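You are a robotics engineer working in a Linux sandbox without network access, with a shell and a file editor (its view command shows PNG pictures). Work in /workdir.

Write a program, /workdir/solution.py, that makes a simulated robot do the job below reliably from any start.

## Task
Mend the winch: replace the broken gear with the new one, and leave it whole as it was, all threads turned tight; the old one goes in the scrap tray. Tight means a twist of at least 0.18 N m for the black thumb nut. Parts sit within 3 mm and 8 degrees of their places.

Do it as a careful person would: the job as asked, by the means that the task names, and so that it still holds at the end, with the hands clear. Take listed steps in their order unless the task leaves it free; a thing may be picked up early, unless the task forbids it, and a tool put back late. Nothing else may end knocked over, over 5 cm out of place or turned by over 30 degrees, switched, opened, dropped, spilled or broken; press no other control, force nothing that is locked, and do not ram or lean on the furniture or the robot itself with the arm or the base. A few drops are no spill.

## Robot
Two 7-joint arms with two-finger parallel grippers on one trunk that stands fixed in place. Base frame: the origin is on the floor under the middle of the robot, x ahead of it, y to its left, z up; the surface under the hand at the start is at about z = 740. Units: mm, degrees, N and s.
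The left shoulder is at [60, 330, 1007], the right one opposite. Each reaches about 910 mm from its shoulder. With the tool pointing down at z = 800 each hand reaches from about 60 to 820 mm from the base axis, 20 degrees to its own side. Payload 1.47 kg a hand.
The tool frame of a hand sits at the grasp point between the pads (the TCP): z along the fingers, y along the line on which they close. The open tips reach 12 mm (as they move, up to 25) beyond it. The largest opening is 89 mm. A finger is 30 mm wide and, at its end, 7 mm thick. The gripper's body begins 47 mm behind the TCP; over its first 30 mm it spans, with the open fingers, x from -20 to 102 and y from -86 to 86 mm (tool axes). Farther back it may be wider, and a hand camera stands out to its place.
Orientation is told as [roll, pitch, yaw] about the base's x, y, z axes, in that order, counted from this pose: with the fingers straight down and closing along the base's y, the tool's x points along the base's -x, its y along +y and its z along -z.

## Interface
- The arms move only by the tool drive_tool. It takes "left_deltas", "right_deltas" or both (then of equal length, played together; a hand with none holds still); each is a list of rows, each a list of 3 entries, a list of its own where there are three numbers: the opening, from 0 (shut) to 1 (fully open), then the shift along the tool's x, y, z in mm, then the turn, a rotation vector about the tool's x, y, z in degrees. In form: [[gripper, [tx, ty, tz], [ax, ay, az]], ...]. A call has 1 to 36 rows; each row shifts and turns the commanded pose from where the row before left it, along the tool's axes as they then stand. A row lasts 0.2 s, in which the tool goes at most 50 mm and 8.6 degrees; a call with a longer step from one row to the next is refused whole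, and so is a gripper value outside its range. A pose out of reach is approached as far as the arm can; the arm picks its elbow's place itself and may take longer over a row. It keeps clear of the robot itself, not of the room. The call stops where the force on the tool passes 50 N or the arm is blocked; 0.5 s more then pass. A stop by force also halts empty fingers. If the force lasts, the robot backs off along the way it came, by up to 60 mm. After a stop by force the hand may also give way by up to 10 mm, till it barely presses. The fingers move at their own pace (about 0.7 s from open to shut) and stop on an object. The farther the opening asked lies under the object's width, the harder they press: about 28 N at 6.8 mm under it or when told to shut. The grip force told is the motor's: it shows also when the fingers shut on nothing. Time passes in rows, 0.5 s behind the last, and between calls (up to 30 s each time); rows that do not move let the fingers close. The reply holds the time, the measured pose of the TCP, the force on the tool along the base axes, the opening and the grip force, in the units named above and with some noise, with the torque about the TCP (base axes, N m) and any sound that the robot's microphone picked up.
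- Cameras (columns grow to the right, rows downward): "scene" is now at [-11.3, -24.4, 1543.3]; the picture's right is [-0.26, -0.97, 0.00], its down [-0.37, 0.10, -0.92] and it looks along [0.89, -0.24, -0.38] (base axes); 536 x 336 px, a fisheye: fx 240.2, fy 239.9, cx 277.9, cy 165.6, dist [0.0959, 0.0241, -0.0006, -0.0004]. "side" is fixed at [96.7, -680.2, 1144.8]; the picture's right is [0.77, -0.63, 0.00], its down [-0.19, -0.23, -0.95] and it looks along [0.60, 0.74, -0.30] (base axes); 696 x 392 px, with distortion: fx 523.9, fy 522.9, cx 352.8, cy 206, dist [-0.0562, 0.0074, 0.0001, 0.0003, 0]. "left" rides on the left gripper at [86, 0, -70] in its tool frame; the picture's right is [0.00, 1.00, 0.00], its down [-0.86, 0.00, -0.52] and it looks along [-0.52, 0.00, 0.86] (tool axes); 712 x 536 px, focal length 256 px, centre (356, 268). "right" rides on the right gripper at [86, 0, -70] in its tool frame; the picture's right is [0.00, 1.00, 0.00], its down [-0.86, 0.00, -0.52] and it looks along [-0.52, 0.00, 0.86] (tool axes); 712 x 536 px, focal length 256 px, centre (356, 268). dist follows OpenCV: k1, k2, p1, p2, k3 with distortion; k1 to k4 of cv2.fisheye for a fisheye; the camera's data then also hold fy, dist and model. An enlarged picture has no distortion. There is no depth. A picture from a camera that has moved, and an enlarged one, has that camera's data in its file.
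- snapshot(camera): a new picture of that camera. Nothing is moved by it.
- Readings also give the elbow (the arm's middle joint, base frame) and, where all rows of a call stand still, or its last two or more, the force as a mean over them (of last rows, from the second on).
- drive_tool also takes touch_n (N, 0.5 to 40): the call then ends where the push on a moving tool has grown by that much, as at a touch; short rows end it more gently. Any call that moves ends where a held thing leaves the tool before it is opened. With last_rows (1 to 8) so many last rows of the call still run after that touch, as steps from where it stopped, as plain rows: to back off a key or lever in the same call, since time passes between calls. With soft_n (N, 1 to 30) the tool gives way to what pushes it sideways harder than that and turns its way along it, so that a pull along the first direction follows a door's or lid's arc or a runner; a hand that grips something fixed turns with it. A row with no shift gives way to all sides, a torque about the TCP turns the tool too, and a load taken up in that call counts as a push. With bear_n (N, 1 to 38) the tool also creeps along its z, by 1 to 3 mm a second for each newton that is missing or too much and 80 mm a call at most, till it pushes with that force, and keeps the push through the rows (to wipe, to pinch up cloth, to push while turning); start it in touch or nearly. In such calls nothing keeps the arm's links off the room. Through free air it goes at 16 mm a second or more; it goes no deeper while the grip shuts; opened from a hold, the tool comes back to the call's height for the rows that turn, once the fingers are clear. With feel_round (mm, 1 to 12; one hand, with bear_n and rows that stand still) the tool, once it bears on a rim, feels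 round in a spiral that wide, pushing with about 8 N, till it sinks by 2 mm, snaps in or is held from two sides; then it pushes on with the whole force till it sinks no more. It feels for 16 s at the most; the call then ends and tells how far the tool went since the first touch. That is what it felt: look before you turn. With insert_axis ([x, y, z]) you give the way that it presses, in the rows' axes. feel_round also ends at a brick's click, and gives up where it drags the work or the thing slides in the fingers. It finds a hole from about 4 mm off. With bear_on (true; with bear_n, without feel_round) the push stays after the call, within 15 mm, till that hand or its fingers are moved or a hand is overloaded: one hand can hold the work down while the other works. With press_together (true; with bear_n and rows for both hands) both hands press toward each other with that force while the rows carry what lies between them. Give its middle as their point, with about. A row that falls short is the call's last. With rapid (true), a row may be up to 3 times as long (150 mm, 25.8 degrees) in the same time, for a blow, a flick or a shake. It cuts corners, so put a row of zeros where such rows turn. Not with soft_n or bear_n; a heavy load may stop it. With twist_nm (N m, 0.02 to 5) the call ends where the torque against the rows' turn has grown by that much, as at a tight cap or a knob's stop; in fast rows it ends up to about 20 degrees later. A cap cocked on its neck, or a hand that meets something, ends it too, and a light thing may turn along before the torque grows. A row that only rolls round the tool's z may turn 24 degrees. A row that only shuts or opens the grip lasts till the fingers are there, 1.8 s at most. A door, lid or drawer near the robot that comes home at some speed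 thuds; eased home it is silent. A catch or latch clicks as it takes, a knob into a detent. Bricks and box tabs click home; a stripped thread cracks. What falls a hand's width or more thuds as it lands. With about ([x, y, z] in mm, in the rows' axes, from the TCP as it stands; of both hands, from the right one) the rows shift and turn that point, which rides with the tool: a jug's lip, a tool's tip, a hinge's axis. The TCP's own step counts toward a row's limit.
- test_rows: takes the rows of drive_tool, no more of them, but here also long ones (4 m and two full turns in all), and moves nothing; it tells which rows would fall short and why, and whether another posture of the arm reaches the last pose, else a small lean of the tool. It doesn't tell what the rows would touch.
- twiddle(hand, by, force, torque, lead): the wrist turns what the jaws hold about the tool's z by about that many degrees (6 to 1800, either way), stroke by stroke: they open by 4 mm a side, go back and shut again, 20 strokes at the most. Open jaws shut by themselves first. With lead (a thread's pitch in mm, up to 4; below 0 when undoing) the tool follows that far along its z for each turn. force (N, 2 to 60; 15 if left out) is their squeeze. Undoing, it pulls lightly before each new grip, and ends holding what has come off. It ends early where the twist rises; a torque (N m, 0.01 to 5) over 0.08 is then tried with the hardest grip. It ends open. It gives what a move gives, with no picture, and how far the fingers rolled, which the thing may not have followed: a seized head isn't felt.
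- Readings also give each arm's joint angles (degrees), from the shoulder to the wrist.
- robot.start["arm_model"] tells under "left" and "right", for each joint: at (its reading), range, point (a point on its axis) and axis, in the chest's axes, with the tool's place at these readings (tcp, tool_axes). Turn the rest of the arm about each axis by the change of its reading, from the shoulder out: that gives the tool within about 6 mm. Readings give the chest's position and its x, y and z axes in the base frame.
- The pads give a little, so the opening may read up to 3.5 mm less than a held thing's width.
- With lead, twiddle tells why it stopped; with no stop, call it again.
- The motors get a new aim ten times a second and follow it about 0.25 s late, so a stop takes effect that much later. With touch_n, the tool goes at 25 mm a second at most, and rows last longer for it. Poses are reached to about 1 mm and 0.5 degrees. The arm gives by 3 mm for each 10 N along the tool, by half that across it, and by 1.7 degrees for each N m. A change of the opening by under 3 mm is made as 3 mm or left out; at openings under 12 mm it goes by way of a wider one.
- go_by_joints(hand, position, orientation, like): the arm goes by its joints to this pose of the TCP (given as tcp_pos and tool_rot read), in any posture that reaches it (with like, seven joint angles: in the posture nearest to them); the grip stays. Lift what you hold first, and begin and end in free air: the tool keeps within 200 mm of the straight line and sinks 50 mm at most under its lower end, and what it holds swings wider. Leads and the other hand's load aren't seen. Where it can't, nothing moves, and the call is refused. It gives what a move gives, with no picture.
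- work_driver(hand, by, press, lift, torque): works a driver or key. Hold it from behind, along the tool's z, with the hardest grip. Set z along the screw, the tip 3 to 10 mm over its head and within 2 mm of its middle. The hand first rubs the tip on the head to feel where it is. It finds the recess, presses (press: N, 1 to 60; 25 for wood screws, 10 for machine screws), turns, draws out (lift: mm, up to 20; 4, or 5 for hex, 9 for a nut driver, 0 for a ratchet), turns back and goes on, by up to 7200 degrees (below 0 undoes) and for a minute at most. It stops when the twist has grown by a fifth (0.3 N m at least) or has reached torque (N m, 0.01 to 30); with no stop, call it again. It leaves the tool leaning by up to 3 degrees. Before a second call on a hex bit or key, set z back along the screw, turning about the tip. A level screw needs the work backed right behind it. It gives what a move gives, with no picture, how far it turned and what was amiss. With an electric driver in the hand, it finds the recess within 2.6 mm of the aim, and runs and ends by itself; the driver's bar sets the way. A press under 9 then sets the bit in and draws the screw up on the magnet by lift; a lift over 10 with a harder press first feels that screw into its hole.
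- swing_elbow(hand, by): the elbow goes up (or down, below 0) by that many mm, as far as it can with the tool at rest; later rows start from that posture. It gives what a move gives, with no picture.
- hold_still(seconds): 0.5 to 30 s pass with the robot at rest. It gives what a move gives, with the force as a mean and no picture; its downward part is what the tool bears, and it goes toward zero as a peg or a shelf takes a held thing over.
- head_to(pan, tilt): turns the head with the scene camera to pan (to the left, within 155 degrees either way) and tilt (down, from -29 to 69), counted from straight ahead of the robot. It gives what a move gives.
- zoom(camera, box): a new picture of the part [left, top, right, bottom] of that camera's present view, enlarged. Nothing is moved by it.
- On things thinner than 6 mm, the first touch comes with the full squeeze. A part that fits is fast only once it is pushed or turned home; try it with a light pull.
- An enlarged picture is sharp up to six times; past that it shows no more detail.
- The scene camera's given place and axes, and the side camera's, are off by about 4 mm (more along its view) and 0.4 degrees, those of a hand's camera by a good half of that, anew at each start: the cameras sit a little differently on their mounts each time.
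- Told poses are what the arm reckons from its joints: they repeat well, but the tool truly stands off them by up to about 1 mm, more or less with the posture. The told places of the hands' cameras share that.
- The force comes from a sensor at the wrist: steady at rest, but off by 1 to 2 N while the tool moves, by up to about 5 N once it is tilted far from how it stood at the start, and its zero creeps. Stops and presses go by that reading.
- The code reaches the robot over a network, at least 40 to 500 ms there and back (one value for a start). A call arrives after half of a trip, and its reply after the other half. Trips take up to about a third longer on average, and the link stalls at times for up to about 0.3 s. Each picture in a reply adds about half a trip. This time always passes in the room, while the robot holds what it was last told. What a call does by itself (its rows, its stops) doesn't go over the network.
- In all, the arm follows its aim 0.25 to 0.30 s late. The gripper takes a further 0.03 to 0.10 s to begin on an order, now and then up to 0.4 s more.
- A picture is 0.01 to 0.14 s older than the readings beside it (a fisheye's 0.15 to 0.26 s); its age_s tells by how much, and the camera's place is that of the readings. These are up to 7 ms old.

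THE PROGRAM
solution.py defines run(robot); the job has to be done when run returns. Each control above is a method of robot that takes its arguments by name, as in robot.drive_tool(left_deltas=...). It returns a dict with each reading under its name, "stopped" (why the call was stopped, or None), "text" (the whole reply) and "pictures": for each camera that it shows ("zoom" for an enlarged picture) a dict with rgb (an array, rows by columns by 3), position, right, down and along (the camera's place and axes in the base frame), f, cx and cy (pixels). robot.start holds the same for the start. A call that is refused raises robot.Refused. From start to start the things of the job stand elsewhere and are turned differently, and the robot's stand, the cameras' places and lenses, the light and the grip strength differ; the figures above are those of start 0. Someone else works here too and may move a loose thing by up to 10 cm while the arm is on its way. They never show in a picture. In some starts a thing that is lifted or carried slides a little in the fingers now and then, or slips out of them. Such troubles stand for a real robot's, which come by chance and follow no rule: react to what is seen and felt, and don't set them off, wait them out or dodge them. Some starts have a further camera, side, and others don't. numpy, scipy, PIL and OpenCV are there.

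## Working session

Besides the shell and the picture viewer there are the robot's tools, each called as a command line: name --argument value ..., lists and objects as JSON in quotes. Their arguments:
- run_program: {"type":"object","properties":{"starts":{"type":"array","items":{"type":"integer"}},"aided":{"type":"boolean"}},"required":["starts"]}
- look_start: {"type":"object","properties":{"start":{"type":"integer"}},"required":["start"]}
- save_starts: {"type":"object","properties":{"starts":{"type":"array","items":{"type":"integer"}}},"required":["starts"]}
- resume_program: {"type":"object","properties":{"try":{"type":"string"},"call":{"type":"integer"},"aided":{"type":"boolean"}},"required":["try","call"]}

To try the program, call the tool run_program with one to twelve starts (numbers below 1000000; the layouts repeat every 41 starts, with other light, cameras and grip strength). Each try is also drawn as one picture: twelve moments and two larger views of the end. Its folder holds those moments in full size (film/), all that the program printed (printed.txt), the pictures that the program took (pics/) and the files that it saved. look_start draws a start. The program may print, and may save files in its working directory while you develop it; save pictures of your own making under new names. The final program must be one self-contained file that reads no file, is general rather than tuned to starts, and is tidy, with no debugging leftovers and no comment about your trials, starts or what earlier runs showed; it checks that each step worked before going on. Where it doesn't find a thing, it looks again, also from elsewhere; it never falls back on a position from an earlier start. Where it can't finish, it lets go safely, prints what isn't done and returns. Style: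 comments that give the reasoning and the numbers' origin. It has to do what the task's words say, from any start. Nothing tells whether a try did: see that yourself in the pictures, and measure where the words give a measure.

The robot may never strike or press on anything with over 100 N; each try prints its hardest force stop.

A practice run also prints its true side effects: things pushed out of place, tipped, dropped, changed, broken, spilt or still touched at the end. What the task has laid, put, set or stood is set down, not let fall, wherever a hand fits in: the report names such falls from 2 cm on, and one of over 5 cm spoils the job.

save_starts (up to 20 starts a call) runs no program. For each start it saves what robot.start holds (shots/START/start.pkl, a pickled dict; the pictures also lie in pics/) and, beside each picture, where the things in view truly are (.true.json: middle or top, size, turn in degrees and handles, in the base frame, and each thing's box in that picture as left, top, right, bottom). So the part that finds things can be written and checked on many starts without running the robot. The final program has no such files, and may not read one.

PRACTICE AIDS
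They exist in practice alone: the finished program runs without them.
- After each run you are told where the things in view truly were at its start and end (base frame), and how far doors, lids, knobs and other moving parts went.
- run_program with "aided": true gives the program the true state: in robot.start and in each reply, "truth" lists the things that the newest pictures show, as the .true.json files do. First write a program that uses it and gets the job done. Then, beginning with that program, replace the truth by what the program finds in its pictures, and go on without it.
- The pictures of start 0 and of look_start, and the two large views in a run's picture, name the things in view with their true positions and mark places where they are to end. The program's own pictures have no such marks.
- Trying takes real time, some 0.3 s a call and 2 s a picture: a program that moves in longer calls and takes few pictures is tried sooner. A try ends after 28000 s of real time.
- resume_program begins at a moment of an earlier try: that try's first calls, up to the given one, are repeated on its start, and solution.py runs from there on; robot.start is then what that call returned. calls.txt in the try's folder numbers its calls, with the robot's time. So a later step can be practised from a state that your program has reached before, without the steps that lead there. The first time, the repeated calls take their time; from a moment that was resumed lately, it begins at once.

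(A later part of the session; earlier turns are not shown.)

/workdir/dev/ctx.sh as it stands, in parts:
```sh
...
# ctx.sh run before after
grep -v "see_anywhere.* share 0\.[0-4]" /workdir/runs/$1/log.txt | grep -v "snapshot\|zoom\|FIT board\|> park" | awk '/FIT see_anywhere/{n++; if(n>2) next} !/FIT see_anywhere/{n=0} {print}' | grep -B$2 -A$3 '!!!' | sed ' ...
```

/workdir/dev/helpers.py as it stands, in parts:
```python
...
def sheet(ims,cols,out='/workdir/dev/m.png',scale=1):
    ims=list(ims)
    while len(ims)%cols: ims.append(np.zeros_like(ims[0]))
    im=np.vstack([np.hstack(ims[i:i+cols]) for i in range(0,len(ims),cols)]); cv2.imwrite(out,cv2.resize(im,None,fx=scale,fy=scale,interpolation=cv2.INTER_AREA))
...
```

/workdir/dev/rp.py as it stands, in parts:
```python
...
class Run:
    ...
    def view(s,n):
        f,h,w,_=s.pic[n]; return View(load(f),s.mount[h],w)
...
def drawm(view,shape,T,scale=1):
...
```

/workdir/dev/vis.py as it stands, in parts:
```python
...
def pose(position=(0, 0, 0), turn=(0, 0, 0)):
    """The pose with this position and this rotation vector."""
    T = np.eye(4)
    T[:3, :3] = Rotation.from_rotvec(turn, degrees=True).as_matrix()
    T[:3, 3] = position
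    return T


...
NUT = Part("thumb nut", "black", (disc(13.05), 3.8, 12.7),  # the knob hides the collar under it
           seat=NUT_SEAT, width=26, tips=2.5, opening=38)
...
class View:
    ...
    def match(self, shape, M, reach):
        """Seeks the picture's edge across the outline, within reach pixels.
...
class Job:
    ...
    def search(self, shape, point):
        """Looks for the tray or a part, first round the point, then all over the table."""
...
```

```bash
cd /workdir && n=$(grep -n "> move thumb nut winch" runs/015_start4/log.txt | head -1 | cut -d: -f1); tail -n +$n runs/015_start4/log.txt | grep -v "see_anywhere.* share 0\.[0-5]" | grep "FIT line_up\|FIT see_a\|!!!\|< lower\|feel_round\|left the tool\|< plan\|< start_th" | sed 's/ Tz \S*//; s/ q7.*el \[[^]]*\]//; s/; the commanded.*//; s/black thumb nut n 1//' | cut -c1-200 | awk '/FIT see_anywhere/{n++; if(n>3) next} !/FIT see_anywhere/{n=0} {print}'
```

```text
 403.1 < plan ['right', '[ 465.86 -149.28  767.56] yaw 159.3 tilt 180.0'] cpu 0.2
 412.9   FIT see_again  share 0.93 [ 465.42 -149.19  740.  ] yaw 85.0 tilt 0.0 moved [-0.44  0.08  0.    0.    0.    5.7 ] TRUE [467.0, -150.0, 748.0] yaw 150.0 tilt 179 z [741.0, 754.0]
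 417.5   FIT see_again  share 0.56 [ 464.3 -148.6  740. ] yaw 80.2 tilt 0.0 moved [-1.12  0.59  0.    0.    0.   -4.82] TRUE [467.0, -150.0, 748.0] yaw 150.0 tilt 179 z [741.0, 754.0]
 426.1    #254 r drive 17  [510.6, -44.5, 840.3] [-0.1, 0.2, -13.8] F [0.4, 0.3, 0.2] w 0.0 ['stopped in row 8 (right hand): the held thing left the tool
 426.1 !!! carry Mishap('the thumb nut has left the fingers')
 435.4   FIT see_anywhere  share 0.94 [499.25 -71.62 740.  ] yaw 78.7 tilt 0.0 moved [0.1  0.03 0.   0.   0.   1.67] TRUE [500.0, -73.0, 746.0] yaw 140.0 tilt 180 z [740.0, 753.0]
 435.4   FIT see_anywhere  share 1.00 [500.03 -72.25 736.68] yaw 75.4 tilt 0.5 moved [ 0.88 -0.6  -3.32  0.32 -0.32 -1.67] TRUE [500.0, -73.0, 746.0] yaw 140.0 tilt 180 z [740.0, 753.0]
 435.4   FIT see_anywhere  share 0.93 [499.28 -71.64 740.  ] yaw 58.2 tilt 0.0 moved [-4.23 -7.53  0.    0.    0.   -1.7 ] TRUE [500.0, -73.0, 746.0] yaw 140.0 tilt 180 z [740.0, 753.0]
 435.4 < plan ['left', '[499.87 -72.41 764.24] yaw -134.6 tilt 179.5'] cpu 0.2
 449.0   FIT see_again  share 1.00 [499.45 -72.71 736.68] yaw 78.6 tilt 0.5 moved [-0.58 -0.46  0.    0.    0.    3.24] TRUE [500.0, -73.0, 746.0] yaw 140.0 tilt 180 z [740.0, 753.0]
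 453.7   FIT see_again  share 0.86 [499.18 -72.74 736.68] yaw 79.9 tilt 0.5 moved [-0.27 -0.03  0.    0.   -0.    1.29] TRUE [500.0, -73.0, 746.0] yaw 140.0 tilt 180 z [740.0, 753.0]
 462.8    #274 l drive 13  [550.4, 0.6, 852.4] [-0.1, -0.1, 15.5] F [-0.6, 0.7, 0.3] w 0.0 ['stopped in row 8 (left hand): the held thing left the tool
 462.8 !!! carry Mishap('the thumb nut has left the fingers')
 472.3   FIT see_anywhere  share 0.90 [527.02 -12.13 740.  ] yaw -82.5 tilt 0.0 moved [ 0.59 -0.24  0.    0.    0.    1.18] TRUE [527.0, -12.0, 746.0] yaw 143.0 tilt 180 z [740.0, 753.0]
 472.3   FIT see_anywhere  share 1.00 [527.59 -11.25 735.97] yaw -83.1 tilt 3.1 moved [ 1.17  0.64 -4.03  2.24 -2.09  0.57] TRUE [527.0, -12.0, 746.0] yaw 143.0 tilt 180 z [740.0, 753.0]
 472.3   FIT see_anywhere  share 0.88 [527.17 -12.12 740.  ] yaw 33.9 tilt 0.0 moved [-0.38 -0.38  0.    0.    0.    2.32] TRUE [527.0, -12.0, 746.0] yaw 143.0 tilt 180 z [740.0, 753.0]
 472.3 < plan ['left', '[528.33 -10.48 765.06] yaw -133.1 tilt 177.1'] cpu 1.2
 481.2   FIT see_again  share 1.00 [527.73 -11.06 735.97] yaw -82.1 tilt 3.1 moved [ 0.13  0.19  0.    0.   -0.    0.99] TRUE [527.0, -12.0, 746.0] yaw 143.0 tilt 180 z [740.0, 753.0]
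 485.7   FIT see_again  share 0.00 [527.73 -11.06 735.97] yaw -82.1 tilt 3.1 moved [0. 0. 0. 0. 0. 0.] TRUE [489.0, 54.0, 746.0] yaw 145.0 tilt 180 z [740.0, 753.0]
 485.7 !!! approach Mishap("the thumb nut isn't where it was")
 496.5   FIT see_anywhere  share 0.88 [488.03  52.85 740.  ] yaw 5.3 tilt 0.0 moved [-0.37 -1.29  0.    0.    0.    1.65] TRUE [489.0, 54.0, 746.0] yaw 145.0 tilt 180 z [740.0, 753.0]
 496.5   FIT see_anywhere  share 1.00 [488.47  53.92 736.13] yaw 5.2 tilt 2.4 moved [ 0.07 -0.22 -3.87 -2.37 -0.03  1.53] TRUE [489.0, 54.0, 746.0] yaw 145.0 tilt 180 z [740.0, 753.0]
 496.5   FIT see_anywhere  share 0.88 [488.02  52.8  740.  ] yaw 84.8 tilt 0.0 moved [-0.19  4.49  0.    0.    0.   -0.53] TRUE [489.0, 54.0, 746.0] yaw 145.0 tilt 180 z [740.0, 753.0]
 496.5 < plan ['right', '[488.67  52.51 765.19] yaw 95.1 tilt 176.4'] cpu 1.2
 511.2   FIT see_again  share 1.00 [489.42  54.21 736.13] yaw 7.5 tilt 2.4 moved [ 0.96  0.3   0.    0.   -0.    2.36] TRUE [489.0, 54.0, 746.0] yaw 145.0 tilt 180 z [740.0, 753.0]
 515.7   FIT see_again  share 0.85 [489.17  54.19 736.13] yaw 9.2 tilt 2.4 moved [-0.25 -0.02  0.   -0.   -0.    1.69] TRUE [489.0, 54.0, 746.0] yaw 145.0 tilt 180 z [740.0, 753.0]
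 526.1   FIT line_up  share 1.00 [ 466.74 -150.12  781.02] yaw 70.2 tilt 0.6 moved [ 0.23 -0.16 -0.49 -0.   -0.   -0.  ] TRUE [467.0, -150.0, 791.0] yaw -154.0 tilt 178 z [784.0, 798.0]
 533.2 < lower -2.978389807593203 cpu 0.0
 538.2   FIT see_again  share 0.95 [ 465.45 -149.41  740.  ] yaw 68.2 tilt 0.0 moved [-0.42  0.07  0.    0.    0.   -1.98] TRUE [466.0, -150.0, 746.0] yaw -154.0 tilt 180 z [740.0, 753.0]
 538.2 < plan ['right', '[ 465.45 -149.41  767.56] yaw 158.2 tilt 180.0'] cpu 0.2
 541.1   FIT see_again  share 0.90 [ 465.12 -149.36  740.  ] yaw 70.6 tilt 0.0 moved [-0.33  0.05  0.    0.    0.    2.43] TRUE [466.0, -150.0, 746.0] yaw -154.0 tilt 180 z [740.0, 753.0]
 545.7   FIT see_again  share 0.55 [ 463.81 -149.12  740.  ] yaw 72.5 tilt 0.0 moved [-1.3   0.24  0.    0.    0.    1.91] TRUE [466.0, -150.0, 746.0] yaw -154.0 tilt 180 z [740.0, 753.0]
 557.7   FIT line_up  share 0.91 [646.73  -0.61 822.4 ] yaw 83.5 tilt 0.9 moved [ 0.17  0.04 -1.89 -0.    0.    0.  ] TRUE [648.0, -1.0, 831.0] yaw -143.0 tilt 180 z [825.0, 838.0]
 559.9   FIT line_up  share 0.97 [646.6    0.94 817.32] yaw 80.4 tilt 0.5 moved [ 0.21  0.   -0.14 -0.    0.   -0.  ] TRUE [648.0, 0.0, 826.0] yaw -146.0 tilt 179 z [820.0, 833.0]
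 563.6 < lower 0.7367268600415855 cpu 0.0
 570.0 < start_thread False cpu 0.0
 580.3   FIT line_up  share 0.77 [646.51   1.19 825.02] yaw 83.7 tilt 0.1 moved [ 0.13 -0.    0.03 -0.    0.    0.  ] TRUE [647.0, 1.0, 834.0] yaw -142.0 tilt 180 z [827.0, 840.0]
 582.5   FIT line_up  share 0.97 [646.41   0.38 817.15] yaw 80.1 tilt 0.0 moved [ 0.2  -0.09 -0.44 -0.   -0.   -0.  ] TRUE [647.0, 0.0, 826.0] yaw -146.0 tilt 180 z [820.0, 833.0]
 586.4 < lower -3.6477585693488663 cpu 0.0
 593.1 < start_thread False cpu 0.0
 603.7   FIT line_up  share 0.89 [646.26   0.63 825.51] yaw 83.8 tilt 0.0 moved [ 0.17 -0.12 -0.04  0.   -0.   -0.  ] TRUE [647.0, 0.0, 835.0] yaw -131.0 tilt 179 z [828.0, 842.0]
 606.1   FIT line_up  share 0.94 [646.36   0.47 817.12] yaw 80.2 tilt 0.7 moved [ 0.17 -0.1  -0.29 -0.   -0.    0.  ] TRUE [647.0, 0.0, 827.0] yaw -135.0 tilt 179 z [820.0, 833.0]
 610.0 < lower -3.7179574647302616 cpu 0.0
 616.5 < start_thread False cpu 0.0
 616.5 !!! put_on Mishap("the thumb nut doesn't go onto the stud")
 627.6   FIT line_up  share 1.00 [ 465.77 -148.66  781.45] yaw 69.8 tilt 0.7 moved [ 0.18 -0.11 -0.23 -0.   -0.   -0.  ] TRUE [466.0, -149.0, 791.0] yaw -145.0 tilt 180 z [785.0, 798.0]
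 634.7 < lower -3.14994973494629 cpu 0.0
 644.3   FIT see_anywhere  share 0.86 [ 466.61 -148.68  740.  ] yaw -34.3 tilt 0.0 moved [ 1.69 -1.23  0.    0.    0.    0.33] TRUE [467.0, -150.0, 746.0] yaw -145.0 tilt 180 z [740.0, 753.0]
 644.3   FIT see_anywhere  share 1.00 [ 467.68 -149.43  735.82] yaw -33.5 tilt 0.9 moved [ 2.75 -1.99 -4.18 -0.7  -0.57  1.12] TRUE [467.0, -150.0, 746.0] yaw -145.0 tilt 180 z [740.0, 753.0]
 644.3   FIT see_anywhere  share 0.90 [ 467.06 -148.4   740.  ] yaw 2.8 tilt 0.0 moved [-0.99 -1.01  0.    0.    0.   -0.19] TRUE [467.0, -150.0, 746.0] yaw -145.0 tilt 180 z [740.0, 753.0]
 644.3 < plan ['right', '[ 467.4  -149.1   763.37] yaw 126.5 tilt 179.1'] cpu 0.2
 651.1   FIT see_again  share 1.00 [ 467.38 -149.58  735.82] yaw -32.6 tilt 0.9 moved [-0.3  -0.15  0.    0.    0.    0.93] TRUE [467.0, -150.0, 746.0] yaw -145.0 tilt 180 z [740.0, 753.0]
 655.6   FIT see_again  share 0.83 [ 467.36 -149.7   735.82] yaw -33.3 tilt 0.9 moved [-0.01 -0.11  0.    0.   -0.   -0.75] TRUE [467.0, -150.0, 746.0] yaw -145.0 tilt 180 z [740.0, 753.0]
 667.9   FIT line_up  share 0.97 [646.23   0.94 822.61] yaw 9.6 tilt 0.0 moved [ 0.15 -0.1  -1.58  0.    0.    0.  ] TRUE [646.0, 1.0, 833.0] yaw -102.0 tilt 179 z [826.0, 840.0]
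 670.1   FIT line_up  share 0.97 [646.11   1.   817.61] yaw 10.2 tilt 0.6 moved [ 0.11  0.01 -0.14 -0.    0.   -0.  ] TRUE [646.0, 1.0, 828.0] yaw -102.0 tilt 179 z [821.0, 835.0]
 674.4 < lower -3.788678006106352 cpu 0.0
 681.2 < start_thread False cpu 0.0
 691.9   FIT line_up  share 0.75 [646.49   0.04 825.05] yaw 9.8 tilt 0.0 moved [ 0.05 -0.01 -0.05  0.   -0.   -0.  ] TRUE [646.0, 0.0, 836.0] yaw -102.0 tilt 179 z [829.0, 843.0]
 694.0   FIT line_up  share 0.95 [645.83   1.01 817.92] yaw 9.8 tilt 0.5 moved [ 0.05 -0.    0.08  0.    0.    0.  ] TRUE [645.0, 1.0, 828.0] yaw -102.0 tilt 179 z [822.0, 835.0]
 698.2 < lower -4.472037645102432 cpu 0.0
 705.0 < start_thread False cpu 0.0
 715.9   FIT line_up  share 0.78 [647.27   0.83 824.48] yaw 10.0 tilt 0.5 moved [-0.01  0.07 -0.12 -0.    0.   -0.  ] TRUE [646.0, 1.0, 835.0] yaw -102.0 tilt 179 z [828.0, 842.0]
 718.0   FIT line_up  share 0.94 [645.88   0.48 817.21] yaw 10.0 tilt 0.4 moved [ 0.04 -0.   -0.   -0.    0.   -0.  ] TRUE [645.0, 0.0, 828.0] yaw -102.0 tilt 179 z [821.0, 835.0]
 722.0 < lower -3.8299940675962034 cpu 0.0
 728.9 < start_thread False cpu 0.0
 728.9 !!! put_on Mishap("the thumb nut doesn't go onto the stud")
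 736.3    #434 r drive 36  [493.9, -83.1, 830.3] [0.1, 0.0, -121.2] F [0.2, 0.0, -0.5] w 0.0 ['stopped in row 23 (right hand): the held thing left the tool
 736.3 !!! carry Mishap('the thumb nut has left the fingers')
 748.1   FIT see_anywhere  share 1.00 [483.06 -81.15 740.  ] yaw 81.4 tilt 0.0 moved [-0.42 -0.11  0.    0.    0.    1.85] TRUE [483.0, -81.0, 746.0] yaw 131.0 tilt 0 z [740.0, 753.0]
 748.1   FIT see_anywhere  share 1.00 [483.27 -80.98 740.18] yaw 79.7 tilt 2.1 moved [-0.21  0.06  0.18  0.96 -1.82  0.11] TRUE [483.0, -81.0, 746.0] yaw 131.0 tilt 0 z [740.0, 753.0]
 748.1   FIT see_anywhere  share 1.00 [483.08 -81.18 740.  ] yaw 22.8 tilt 0.0 moved [-3.67 -1.73  0.    0.    0.    0.26] TRUE [483.0, -81.0, 746.0] yaw 131.0 tilt 0 z [740.0, 753.0]
 748.1 < plan ['right', '[483.06 -81.15 767.56] yaw 171.4 tilt 180.0'] cpu 0.2
 756.1   FIT see_again  share 1.00 [483.15 -81.42 740.  ] yaw 82.9 tilt 0.0 moved [ 0.09 -0.27  0.    0.    0.    1.52] TRUE [483.0, -81.0, 746.0] yaw 131.0 tilt 0 z [740.0, 753.0]
 760.7   FIT see_again  share 0.91 [483.2  -81.36 740.  ] yaw 86.2 tilt 0.0 moved [0.05 0.06 0.   0.   0.   3.33] TRUE [483.0, -81.0, 746.0] yaw 131.0 tilt 0 z [740.0, 753.0]
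 772.4   FIT line_up  share 0.84 [645.82   0.68 825.16] yaw 84.3 tilt 0.7 moved [-0.18 -0.02  0.1  -0.    0.   -0.  ] TRUE [645.0, 1.0, 832.0] yaw 130.0 tilt 1 z [825.0, 839.0]
 774.6   FIT line_up  share 0.95 [645.7    0.68 816.91] yaw 80.1 tilt 0.5 moved [-0.11  0.01  0.15  0.    0.   -0.  ] TRUE [645.0, 1.0, 823.0] yaw 126.0 tilt 1 z [817.0, 830.0]
 778.2 < lower -0.436294161244291 cpu 0.0
 785.3 < start_thread True cpu 0.0
 790.7   FIT see_again  share 0.97 [646.48   0.79 807.26] yaw 80.0 tilt 0.0 moved [ 0.    0.   -1.27  0.    0.    0.  ] TRUE [646.0, 0.0, 814.0] yaw -109.0 tilt 0 z [807.0, 820.0]
 790.7 < plan ['right', '[646.48   0.79 834.82] yaw 170.0 tilt 180.0'] cpu 0.2
 800.9   FIT see_again  share 0.99 [646.37   0.68 807.79] yaw 80.0 tilt 0.0 moved [0.   0.   0.53 0.   0.   0.  ] TRUE [646.0, 0.0, 814.0] yaw -109.0 tilt 0 z [807.0, 820.0]
 805.4   FIT see_again  share 0.80 [646.08   0.56 807.62] yaw 80.0 tilt 0.0 moved [ 0.    0.   -0.17  0.    0.    0.  ] TRUE [646.0, 0.0, 814.0] yaw -109.0 tilt 0 z [807.0, 820.0]
 906.7   FIT see_again  share 0.93 [646.32   0.81 802.16] yaw 0.1 tilt 0.0 moved [0.   0.   0.42 0.   0.   0.  ] TRUE [646.0, 0.0, 808.0] yaw 94.0 tilt 0 z [802.0, 815.0]
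 906.7   FIT see_again red bridge plate n 1 share 0.90 [646.21   0.63 795.09] yaw 0.3 tilt 0.5 moved [-0.1  -0.18 -1.22 -0.07 -0.13  0.12] TRUE [646.0, -13.0, 799.0] yaw -90.0 tilt 0 z [796.0, 802.0]
```

```bash
cd /workdir/dev && cat >> rp.py <<'EOF'
def fits(r,pat):
    """(zoom or snapshot call number, share, pose, line) of logged fits that match."""
    out=[]; last=None
    for l in r.lines:
        m=re.search(r'#(\d+) (zoom|snapshot)',l)
        if m: last=int(m[1])
        m=re.search(r'share (\S+) \[(.*?)\] yaw (\S+)',l)
        if m and re.search(pat,l): out.append((last,float(m[1]),pose(np.array(m[2].split(),float),(0,0,float(m[3]))),l))
    return out
EOF
python3 - <<'EOF'
from rp import *
ims=[]
r=Run('015_start4'); f=[x for x in fits(r,'see_again black') if 'tilt 180' in x[3]]
for n,sh,T,l in f[:2]: ims.append(drawm(r.view(n),NUT,T))
for name in ('015_start20','015_start6'):
    r=Run(name); n,sh,T,l=min((x for x in fits(r,'see_again black') if x[1]>0),key=lambda x:x[1]); print(l); ims.append(drawm(r.view(n),NUT,T))
sheet(ims,2)
EOF
```

```text
  36.2   FIT see_again black thumb nut n 1 share 0.29 [596.52 -50.07 802.85] yaw -0.1 tilt 0.0 moved [0.   0.   0.32 0.   0.   0.  ] TRUE [596.0, -50.0, 808.0] yaw -90.0 tilt 0 z [802.0, 815.0]
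  37.5   FIT see_again black thumb nut n 1 share 0.41 [645.04  -0.12 802.26] yaw -0.2 tilt 0.0 moved [0.   0.   0.11 0.   0.   0.  ] TRUE [646.0, 0.0, 808.0] yaw -90.0 tilt 0 z [802.0, 815.0]
```

View /workdir/dev/m.png

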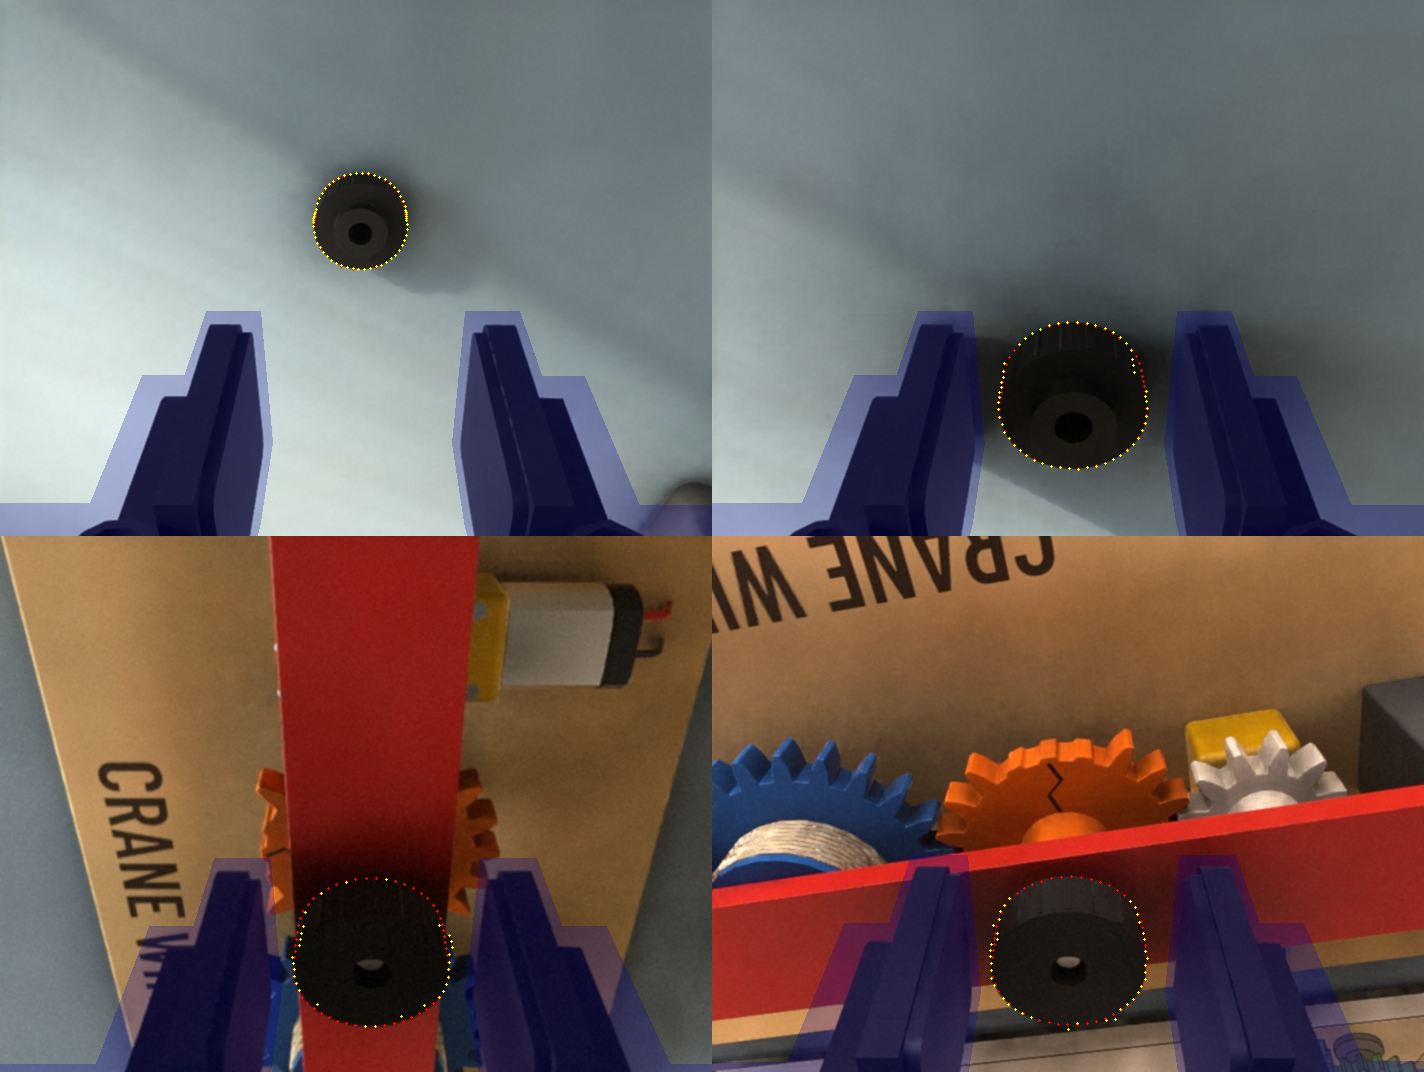

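```bash
cd /workdir && cat > dev/drops.py <<'EOF'
import re,sys,glob,numpy as np
for pre in sys.argv[1:]:
  for d in sorted(glob.glob('/workdir/runs/%s*'%(pre if '_' in pre else pre+'_start'))):
    name=d.split('/')[-1]; L=open(d+'/log.txt').read().split('\n'); w=None; t0=0
    for i,l in enumerate(L):
        m=re.search(r'mount .* winch \[(.*?)\]',l)
        if m: w=np.array(m[1].split(),float)
        if '> carry' in l: t0=float(l.split()[0]); what=l.split()[-1]
        if 'has left the fingers' in l:
            p=np.array(re.search(r'\[([-\d., ]+)\] \[',L[i-1])[1].split(','),float)
            for k in L[i:]:
                m=re.search(r'FIT see_a.* TRUE \[(.*?)\] yaw (\S+) tilt (\S+) z (.*)',k)
                if m: break
            c=np.array(m[1].split(','),float)
            print('%-12s %-13s to %-5s after %4.1f hand %-18s lands %-18s yaw %6s tilt %3s'%(name,re.search("the (.*) has",l)[1],what,float(l.split()[0])-t0,(p-w).round().astype(int),(c-w).round().astype(int),m[2],m[3]))
EOF
python3 dev/drops.py 011 013 014 015
```

```text
011_start0   new gear      to winch after  8.6 hand [-98   0 120]      lands [-111   17   11]   yaw   77.0 tilt   0
014_start13  thumb nut     to table after 10.3 hand [-161 -109   80]   lands [-156 -100    6]   yaw  -23.0 tilt   0
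014_start13  bridge plate  to table after  4.7 hand [-110  -14  112]   lands [-113  -13    3]   yaw  -81.0 tilt 180
014_start13  new gear      to winch after  5.4 hand [-138   41  102]   lands [-153   64   11]   yaw  -13.0 tilt   0
014_start2   bridge plate  to winch after  2.5 hand [-230   66   65]   lands [-231   66    3]   yaw  -91.0 tilt   0
014_start26  bridge plate  to table after  5.6 hand [-161   41  110]   lands [-136   17    3]   yaw  -94.0 tilt   0
014_start27  thumb nut     to table after  6.4 hand [-142  -66   94]   lands [-140  -58    6]   yaw   46.0 tilt   0
015_start12  bridge plate  to table after  2.6 hand [  0 -12 113]      lands [ -1 -12  59]      yaw  -90.0 tilt   0
015_start12  bridge plate  to table after  1.8 hand [  0 -12 104]      lands [ -1 -12  59]      yaw  -90.0 tilt   0
015_start12  new gear      to winch after  8.7 hand [-91   2 122]      lands [-100   12   17]   yaw  169.0 tilt  14
015_start12  bridge plate  to winch after  1.8 hand [-180   67   49]   lands [-179   67    3]   yaw  -91.0 tilt   0
015_start15  broken gear   to tray  after  7.1 hand [-116 -117  102]   lands [-115  -76   11]   yaw  -55.0 tilt   0
015_start24  new gear      to winch after  7.6 hand [-115   44  112]   lands [-114   84   11]   yaw -129.0 tilt   0
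015_start4   thumb nut     to table after  9.0 hand [-180 -150   58]   lands [-212 -169    6]   yaw   96.0 tilt 180
015_start4   bridge plate  to winch after  1.6 hand [-181   67   43]   lands [  0 -14  59]      yaw  -90.0 tilt   0
015_start4   bridge plate  to winch after  2.8 hand [-181   68   69]   lands [  0 -14  59]      yaw  -90.0 tilt   0
015_start4   thumb nut     to winch after  5.5 hand [-136  -45  100]   lands [-146  -74    6]   yaw  140.0 tilt 180
015_start4   thumb nut     to winch after  5.9 hand [-96   0 112]      lands [-119  -13    6]   yaw  143.0 tilt 180
015_start4   thumb nut     to table after  7.4 hand [-152  -84   90]   lands [-163  -82    6]   yaw  131.0 tilt   0
```

```bash
cd /workdir && ls && ls src dev && wc -l src/* && cat src/a_geom.py src/b_kit.py
```

```text
dev
pics
runs
shots
solution.py
src
start0
dev:
arm.py
build.sh
cams.py
col.py
ctx.sh
drops.py
ed.py
el.py
helpers.py
lib.py
lib2.py
m.png
m2.png
mont.py
mounts.pkl
proxy.py
rp.py
rs.sh
stats.py
summ.py
t1.py
t10.py
t11.py
t12.py
t13.py
t2.py
t3.py
t4.py
t5.py
t6.py
t7.py
t8.py
t9.py
v0.py
vis.py
x_elbow.py

src:
a_geom.py
b_kit.py
c_vision.py
d_hand.py
e_bench.py
f_job.py
   84 src/a_geom.py
  147 src/b_kit.py
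  196 src/c_vision.py
  148 src/d_hand.py
  203 src/e_bench.py
  395 src/f_job.py
 1173 total
"""Mend the winch: swap the broken gear for the new one.

The thumb nut and the bridge plate come off and are laid on the table, the broken gear goes
into the scrap tray, the new gear onto the stud, then the plate and the nut go back on.

Things are found by fitting their known outlines to the pictures of the hand cameras. Every
part is looked at before it is gripped, in the fingers and after it has been let go, and all
moves near the work stop at a touch. A part that was moved or has fallen is looked for anew.
Units are mm, degrees, N and N m; poses are 4 x 4 matrices in the base frame.
"""

import functools

import cv2
import numpy as np
from numpy.linalg import inv, norm
from scipy.spatial.transform import Rotation

# ------------------------------------------------------------------------------------------
# Poses
# ------------------------------------------------------------------------------------------

UP = np.array([0.0, 0.0, 1.0])
DOWN = np.diag([-1.0, 1.0, -1.0, 1.0])  # the tool's axes at roll = pitch = yaw = 0


def pose(position=(0, 0, 0), turn=(0, 0, 0)):
    """The pose with this position and this rotation vector."""
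    T = np.eye(4)
    T[:3, :3] = Rotation.from_rotvec(turn, degrees=True).as_matrix()
    T[:3, 3] = position
    return T


def spin(angle):
    return pose(turn=(0, 0, angle))


def raised(T, height):
    return pose(height * UP) @ T


def placed(T, position):
    result = T.copy()
    result[:3, 3] = position
    return result


def nudged(T, change):
    """T shifted by change[:3] and turned about its own origin by change[3:], in outer axes."""
    return placed(pose(turn=change[3:]) @ T, T[:3, 3] + change[:3])


def change_between(A, B):
    """The change that nudges A to B."""
    turn = Rotation.from_matrix(B[:3, :3] @ A[:3, :3].T).as_rotvec(degrees=True)
    return np.concatenate([B[:3, 3] - A[:3, 3], turn])


def apply(T, points):
    return np.asarray(points, float) @ T[:3, :3].T + T[:3, 3]


def turn_between(A, B):
    """The rotation vector that leads from A to B, in A's axes."""
    return change_between(A, B)[3:] @ A[:3, :3]


def heading(vector):
    return np.degrees(np.arctan2(vector[1], vector[0]))


def tilt(T):
    return np.degrees(np.arccos(np.clip(T[2, 2], -1, 1)))


def grid(*axes):
    return np.stack(np.meshgrid(*axes), -1).reshape(-1, len(axes))


def first(pair):
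    return pair[0]


# ------------------------------------------------------------------------------------------
# The shapes of the kit and of the gripper, as measured in close pictures
# ------------------------------------------------------------------------------------------


def box(x0, x1, y0, y1):
    return np.array([[x0, y0], [x1, y0], [x1, y1], [x0, y1]], float)


def disc(radius):
    angle = np.linspace(0, 2 * np.pi, 24, endpoint=False)
    return radius * np.column_stack([np.cos(angle), np.sin(angle)])


def cog(teeth):
    """The outline of a gear of module 2.5 with a tooth along x."""
    radius = 1.25 * teeth + np.array([-3.2, 0, 2.45, 2.45, 0, -3.2])  # root, pitch circle, tip
    across = np.array([-2.0, -1.6, -0.6, 0.6, 1.6, 2.0])
    angle = across / radius + 2 * np.pi / teeth * np.arange(teeth)[:, None]
    return np.stack([radius * np.cos(angle), radius * np.sin(angle)], -1).reshape(-1, 2)


class Shape:
    """A body of one colour, made of upright prisms (outline, bottom, top).

    Its edges are sampled as points, each with the edge's direction and the normals of the two
    faces that meet there. teeth is 0 for a shape whose turn about z shows in its main axis or
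    not at all.
    """

    def __init__(self, colour, *prisms, teeth=0):
        self.colour, self.prisms, self.teeth = colour, prisms, teeth
        samples = []
        for outline, bottom, top in prisms:
            corners = np.column_stack([outline, np.full(len(outline), bottom)])
            sides = np.roll(corners, -1, 0) - corners
            normals = np.cross(sides, UP) / norm(sides, axis=1)[:, None]
            rise = (top - bottom) * UP
            for corner, side, normal, last in zip(corners, sides, normals, np.roll(normals, 1, 0)):
                edges = [(corner, side, normal, -UP), (corner + rise, side, normal, UP)]
                if np.cross(last, normal)[2] > 0:
                    edges.append((corner, rise, normal, last))
                for start, run, face_a, face_b in edges:
                    # At most 40 points to an edge, so that long edges don't outvote short ones.
                    count = int(np.clip(round(norm(run) / 1.5), 1, 40))
                    samples += [(start + run * (i + 0.5) / count, run, face_a, face_b)
                                for i in range(count)]
        self.points, self.runs, self.faces_a, self.faces_b = np.array(samples).transpose(1, 0, 2)
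        self.size = np.ptp(self.points, axis=0)
        self.middle = self.points.min(0) + self.size / 2

    def distance(self, points):
        """From the nearest of these points to the boxes round the prisms; below 0 inside."""
        nearest = np.inf
        for outline, bottom, top in self.prisms:
            out = np.maximum([*outline.min(0), bottom] - points, points - [*outline.max(0), top])
            gaps = norm(np.maximum(out, 0), axis=1) + np.minimum(out.max(1), 0)
            nearest = min(nearest, gaps.min())
        return nearest


class Part(Shape):
    """A shape that the robot moves.

    seat is the height of its foot in the winch. It is gripped where it is width wide, with the
    fingertips tips above its foot, and the fingers come and go at opening.
    """

    def __init__(self, name, colour, *prisms, teeth=0, seat, width, tips, opening):
        super().__init__(colour, *prisms, teeth=teeth)
        self.name, self.seat, self.width, self.tips, self.opening = name, seat, width, tips, opening
        self.round = self.size[1] < 1.1 * self.size[0]

    def holds(self, leans):
        """Poses of the tool in the part's frame, leaning about the line on which it closes."""
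        spots = [(0, 0)] if self.round else grid([0, -35, 35, -70, 70], [90, -90])
        for lean in leans:
            height = self.tips + 15 * abs(np.sin(np.radians(lean)))  # half a finger's width
            for along, yaw in spots:
                yield (pose((0, self.middle[1] + along, height)) @ spin(yaw)
                       @ pose(turn=(0, -lean, 0)) @ DOWN @ pose((0, 0, -fingertip(self.width))))

    def turned(self, T):
        """The poses that are the same as T to the fingers."""
        return [T @ spin(angle) for angle in range(0, 360, 10)] if self.round else [T]


TABLE = 740.0  # the height of the table's top, from the robot's description

# The winch's frame stands on the table under the stud, y from the drum towards the motor.
BOARD_TOP, GEAR_SEAT, PLATE_SEAT, NUT_SEAT = 12.0, 33.0, 56.0, 62.0
STUD_LEDGE, STUD_TOP = 59.0, 71.5  # the shaft ends at the ledge, and the thread goes on from it
THREAD_START, THREAD_PITCH = 68.5, 1.0  # the nut's foot where its thread takes
DRUM_PLACE, PINION_PLACE = pose((0, -55.5, GEAR_SEAT)), pose((0, 40.5, GEAR_SEAT))

BOARD = Shape("wood", (box(-74.8, 74.8, -135.0, 109.5), 0, BOARD_TOP))
DRUM = Shape("blue", (cog(24), 0, 7.7), (disc(18), 20, 22), teeth=24)
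PINION = Shape("pale", (cog(12), 0, 7.7), (disc(8), 7.7, 22), teeth=12)
FITTINGS = Shape("black",
                 (box(-14, 14, -112, -96), 0, 56), (box(-14, 14, 70, 86), 0, 56),  # posts
                 (box(-3, 3, -107, -101), 0, 65), (box(-3, 3, 75, 81), 0, 65),  # their pins
                 (box(-3, 3, -3, 3), 0, STUD_TOP), (box(-14, 62, 29, 52), 0, 32))  # stud, motor
LEAFLET = Shape("pale", (box(0, 4, -210, 210), 0, 297))  # an A3 card
LEAFLET_LEAN = pose(turn=(0, 25, 0))
TRAY = Shape("black", (box(-53, 53, -63, 63), 29, 30))  # its mouth, which is always dark
TRAY_WALLS = Shape("black", *((box(*sides), 0, 30) for sides in (
    (-55, -52, -65, 65), (52, 55, -65, 65), (-55, 55, -65, -62), (-55, 55, 62, 65))))
TRAY_FLOOR = 4.0

GEAR = (cog(20), 0, 7.7), (disc(9.85), 7.7, 22)  # the wheel and the hub, by which it is held
OLD_GEAR = Part("broken gear", "orange", *GEAR, teeth=20,
                seat=GEAR_SEAT, width=19.7, tips=9.5, opening=32)
NEW_GEAR = Part("new gear", "green", *GEAR, teeth=20,
                seat=GEAR_SEAT, width=19.7, tips=9.5, opening=32)
PLATE = Part("bridge plate", "red", (box(-14, 14, -115.8, 90.2), 0, 6),  # origin: the stud's hole
             seat=PLATE_SEAT, width=28, tips=0.7, opening=42)
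NUT = Part("thumb nut", "black", (disc(13.05), 3.8, 12.7),  # the knob hides the collar under it
           seat=NUT_SEAT, width=26, tips=2.5, opening=38)

# A hand camera in its tool's frame, as the robot tells it (columns: right, down, along, place).
TOLD_MOUNT = np.array([[0, -0.8560, -0.5170, 85.6], [1, 0, 0, 0],
                       [0, -0.5170, 0.8560, -70.3], [0, 0, 0, 1]])


def fingertip(opening):
    """How far the tips reach beyond the TCP; the fingers swing on links of 55.6 mm."""
    return np.sqrt(55.6 ** 2 - ((opening - 18) / 2) ** 2) - 30.4


def gripper(opening, margin=0.0):
    """The fingers, their links and the body as prisms in the tool's frame."""
    tip, pad = fingertip(opening) + margin, opening / 2 - margin
    prisms = [(box(-20, 30, -60, 60), -68, -46)]
    for thickness, back, front in ((7.5, 20, 0), (14, 42, 17), (26, 56, 41), (46, 76, 54)):
        for side in (1, -1):
            across = sorted([side * pad, side * (pad + thickness + 2 * margin)])
            prisms.append((box(-15 - margin, 15 + margin, *across), tip - back, tip - front))
    return prisms


@functools.lru_cache
def hand_points(opening):
    """Points on the edges of the fingers and of the space that body and camera take up."""
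    bulk = box(-45, 102, -86, 86), -250, -47  # from the robot's description
    return Shape("black", *gripper(opening), bulk).points[::5]
```

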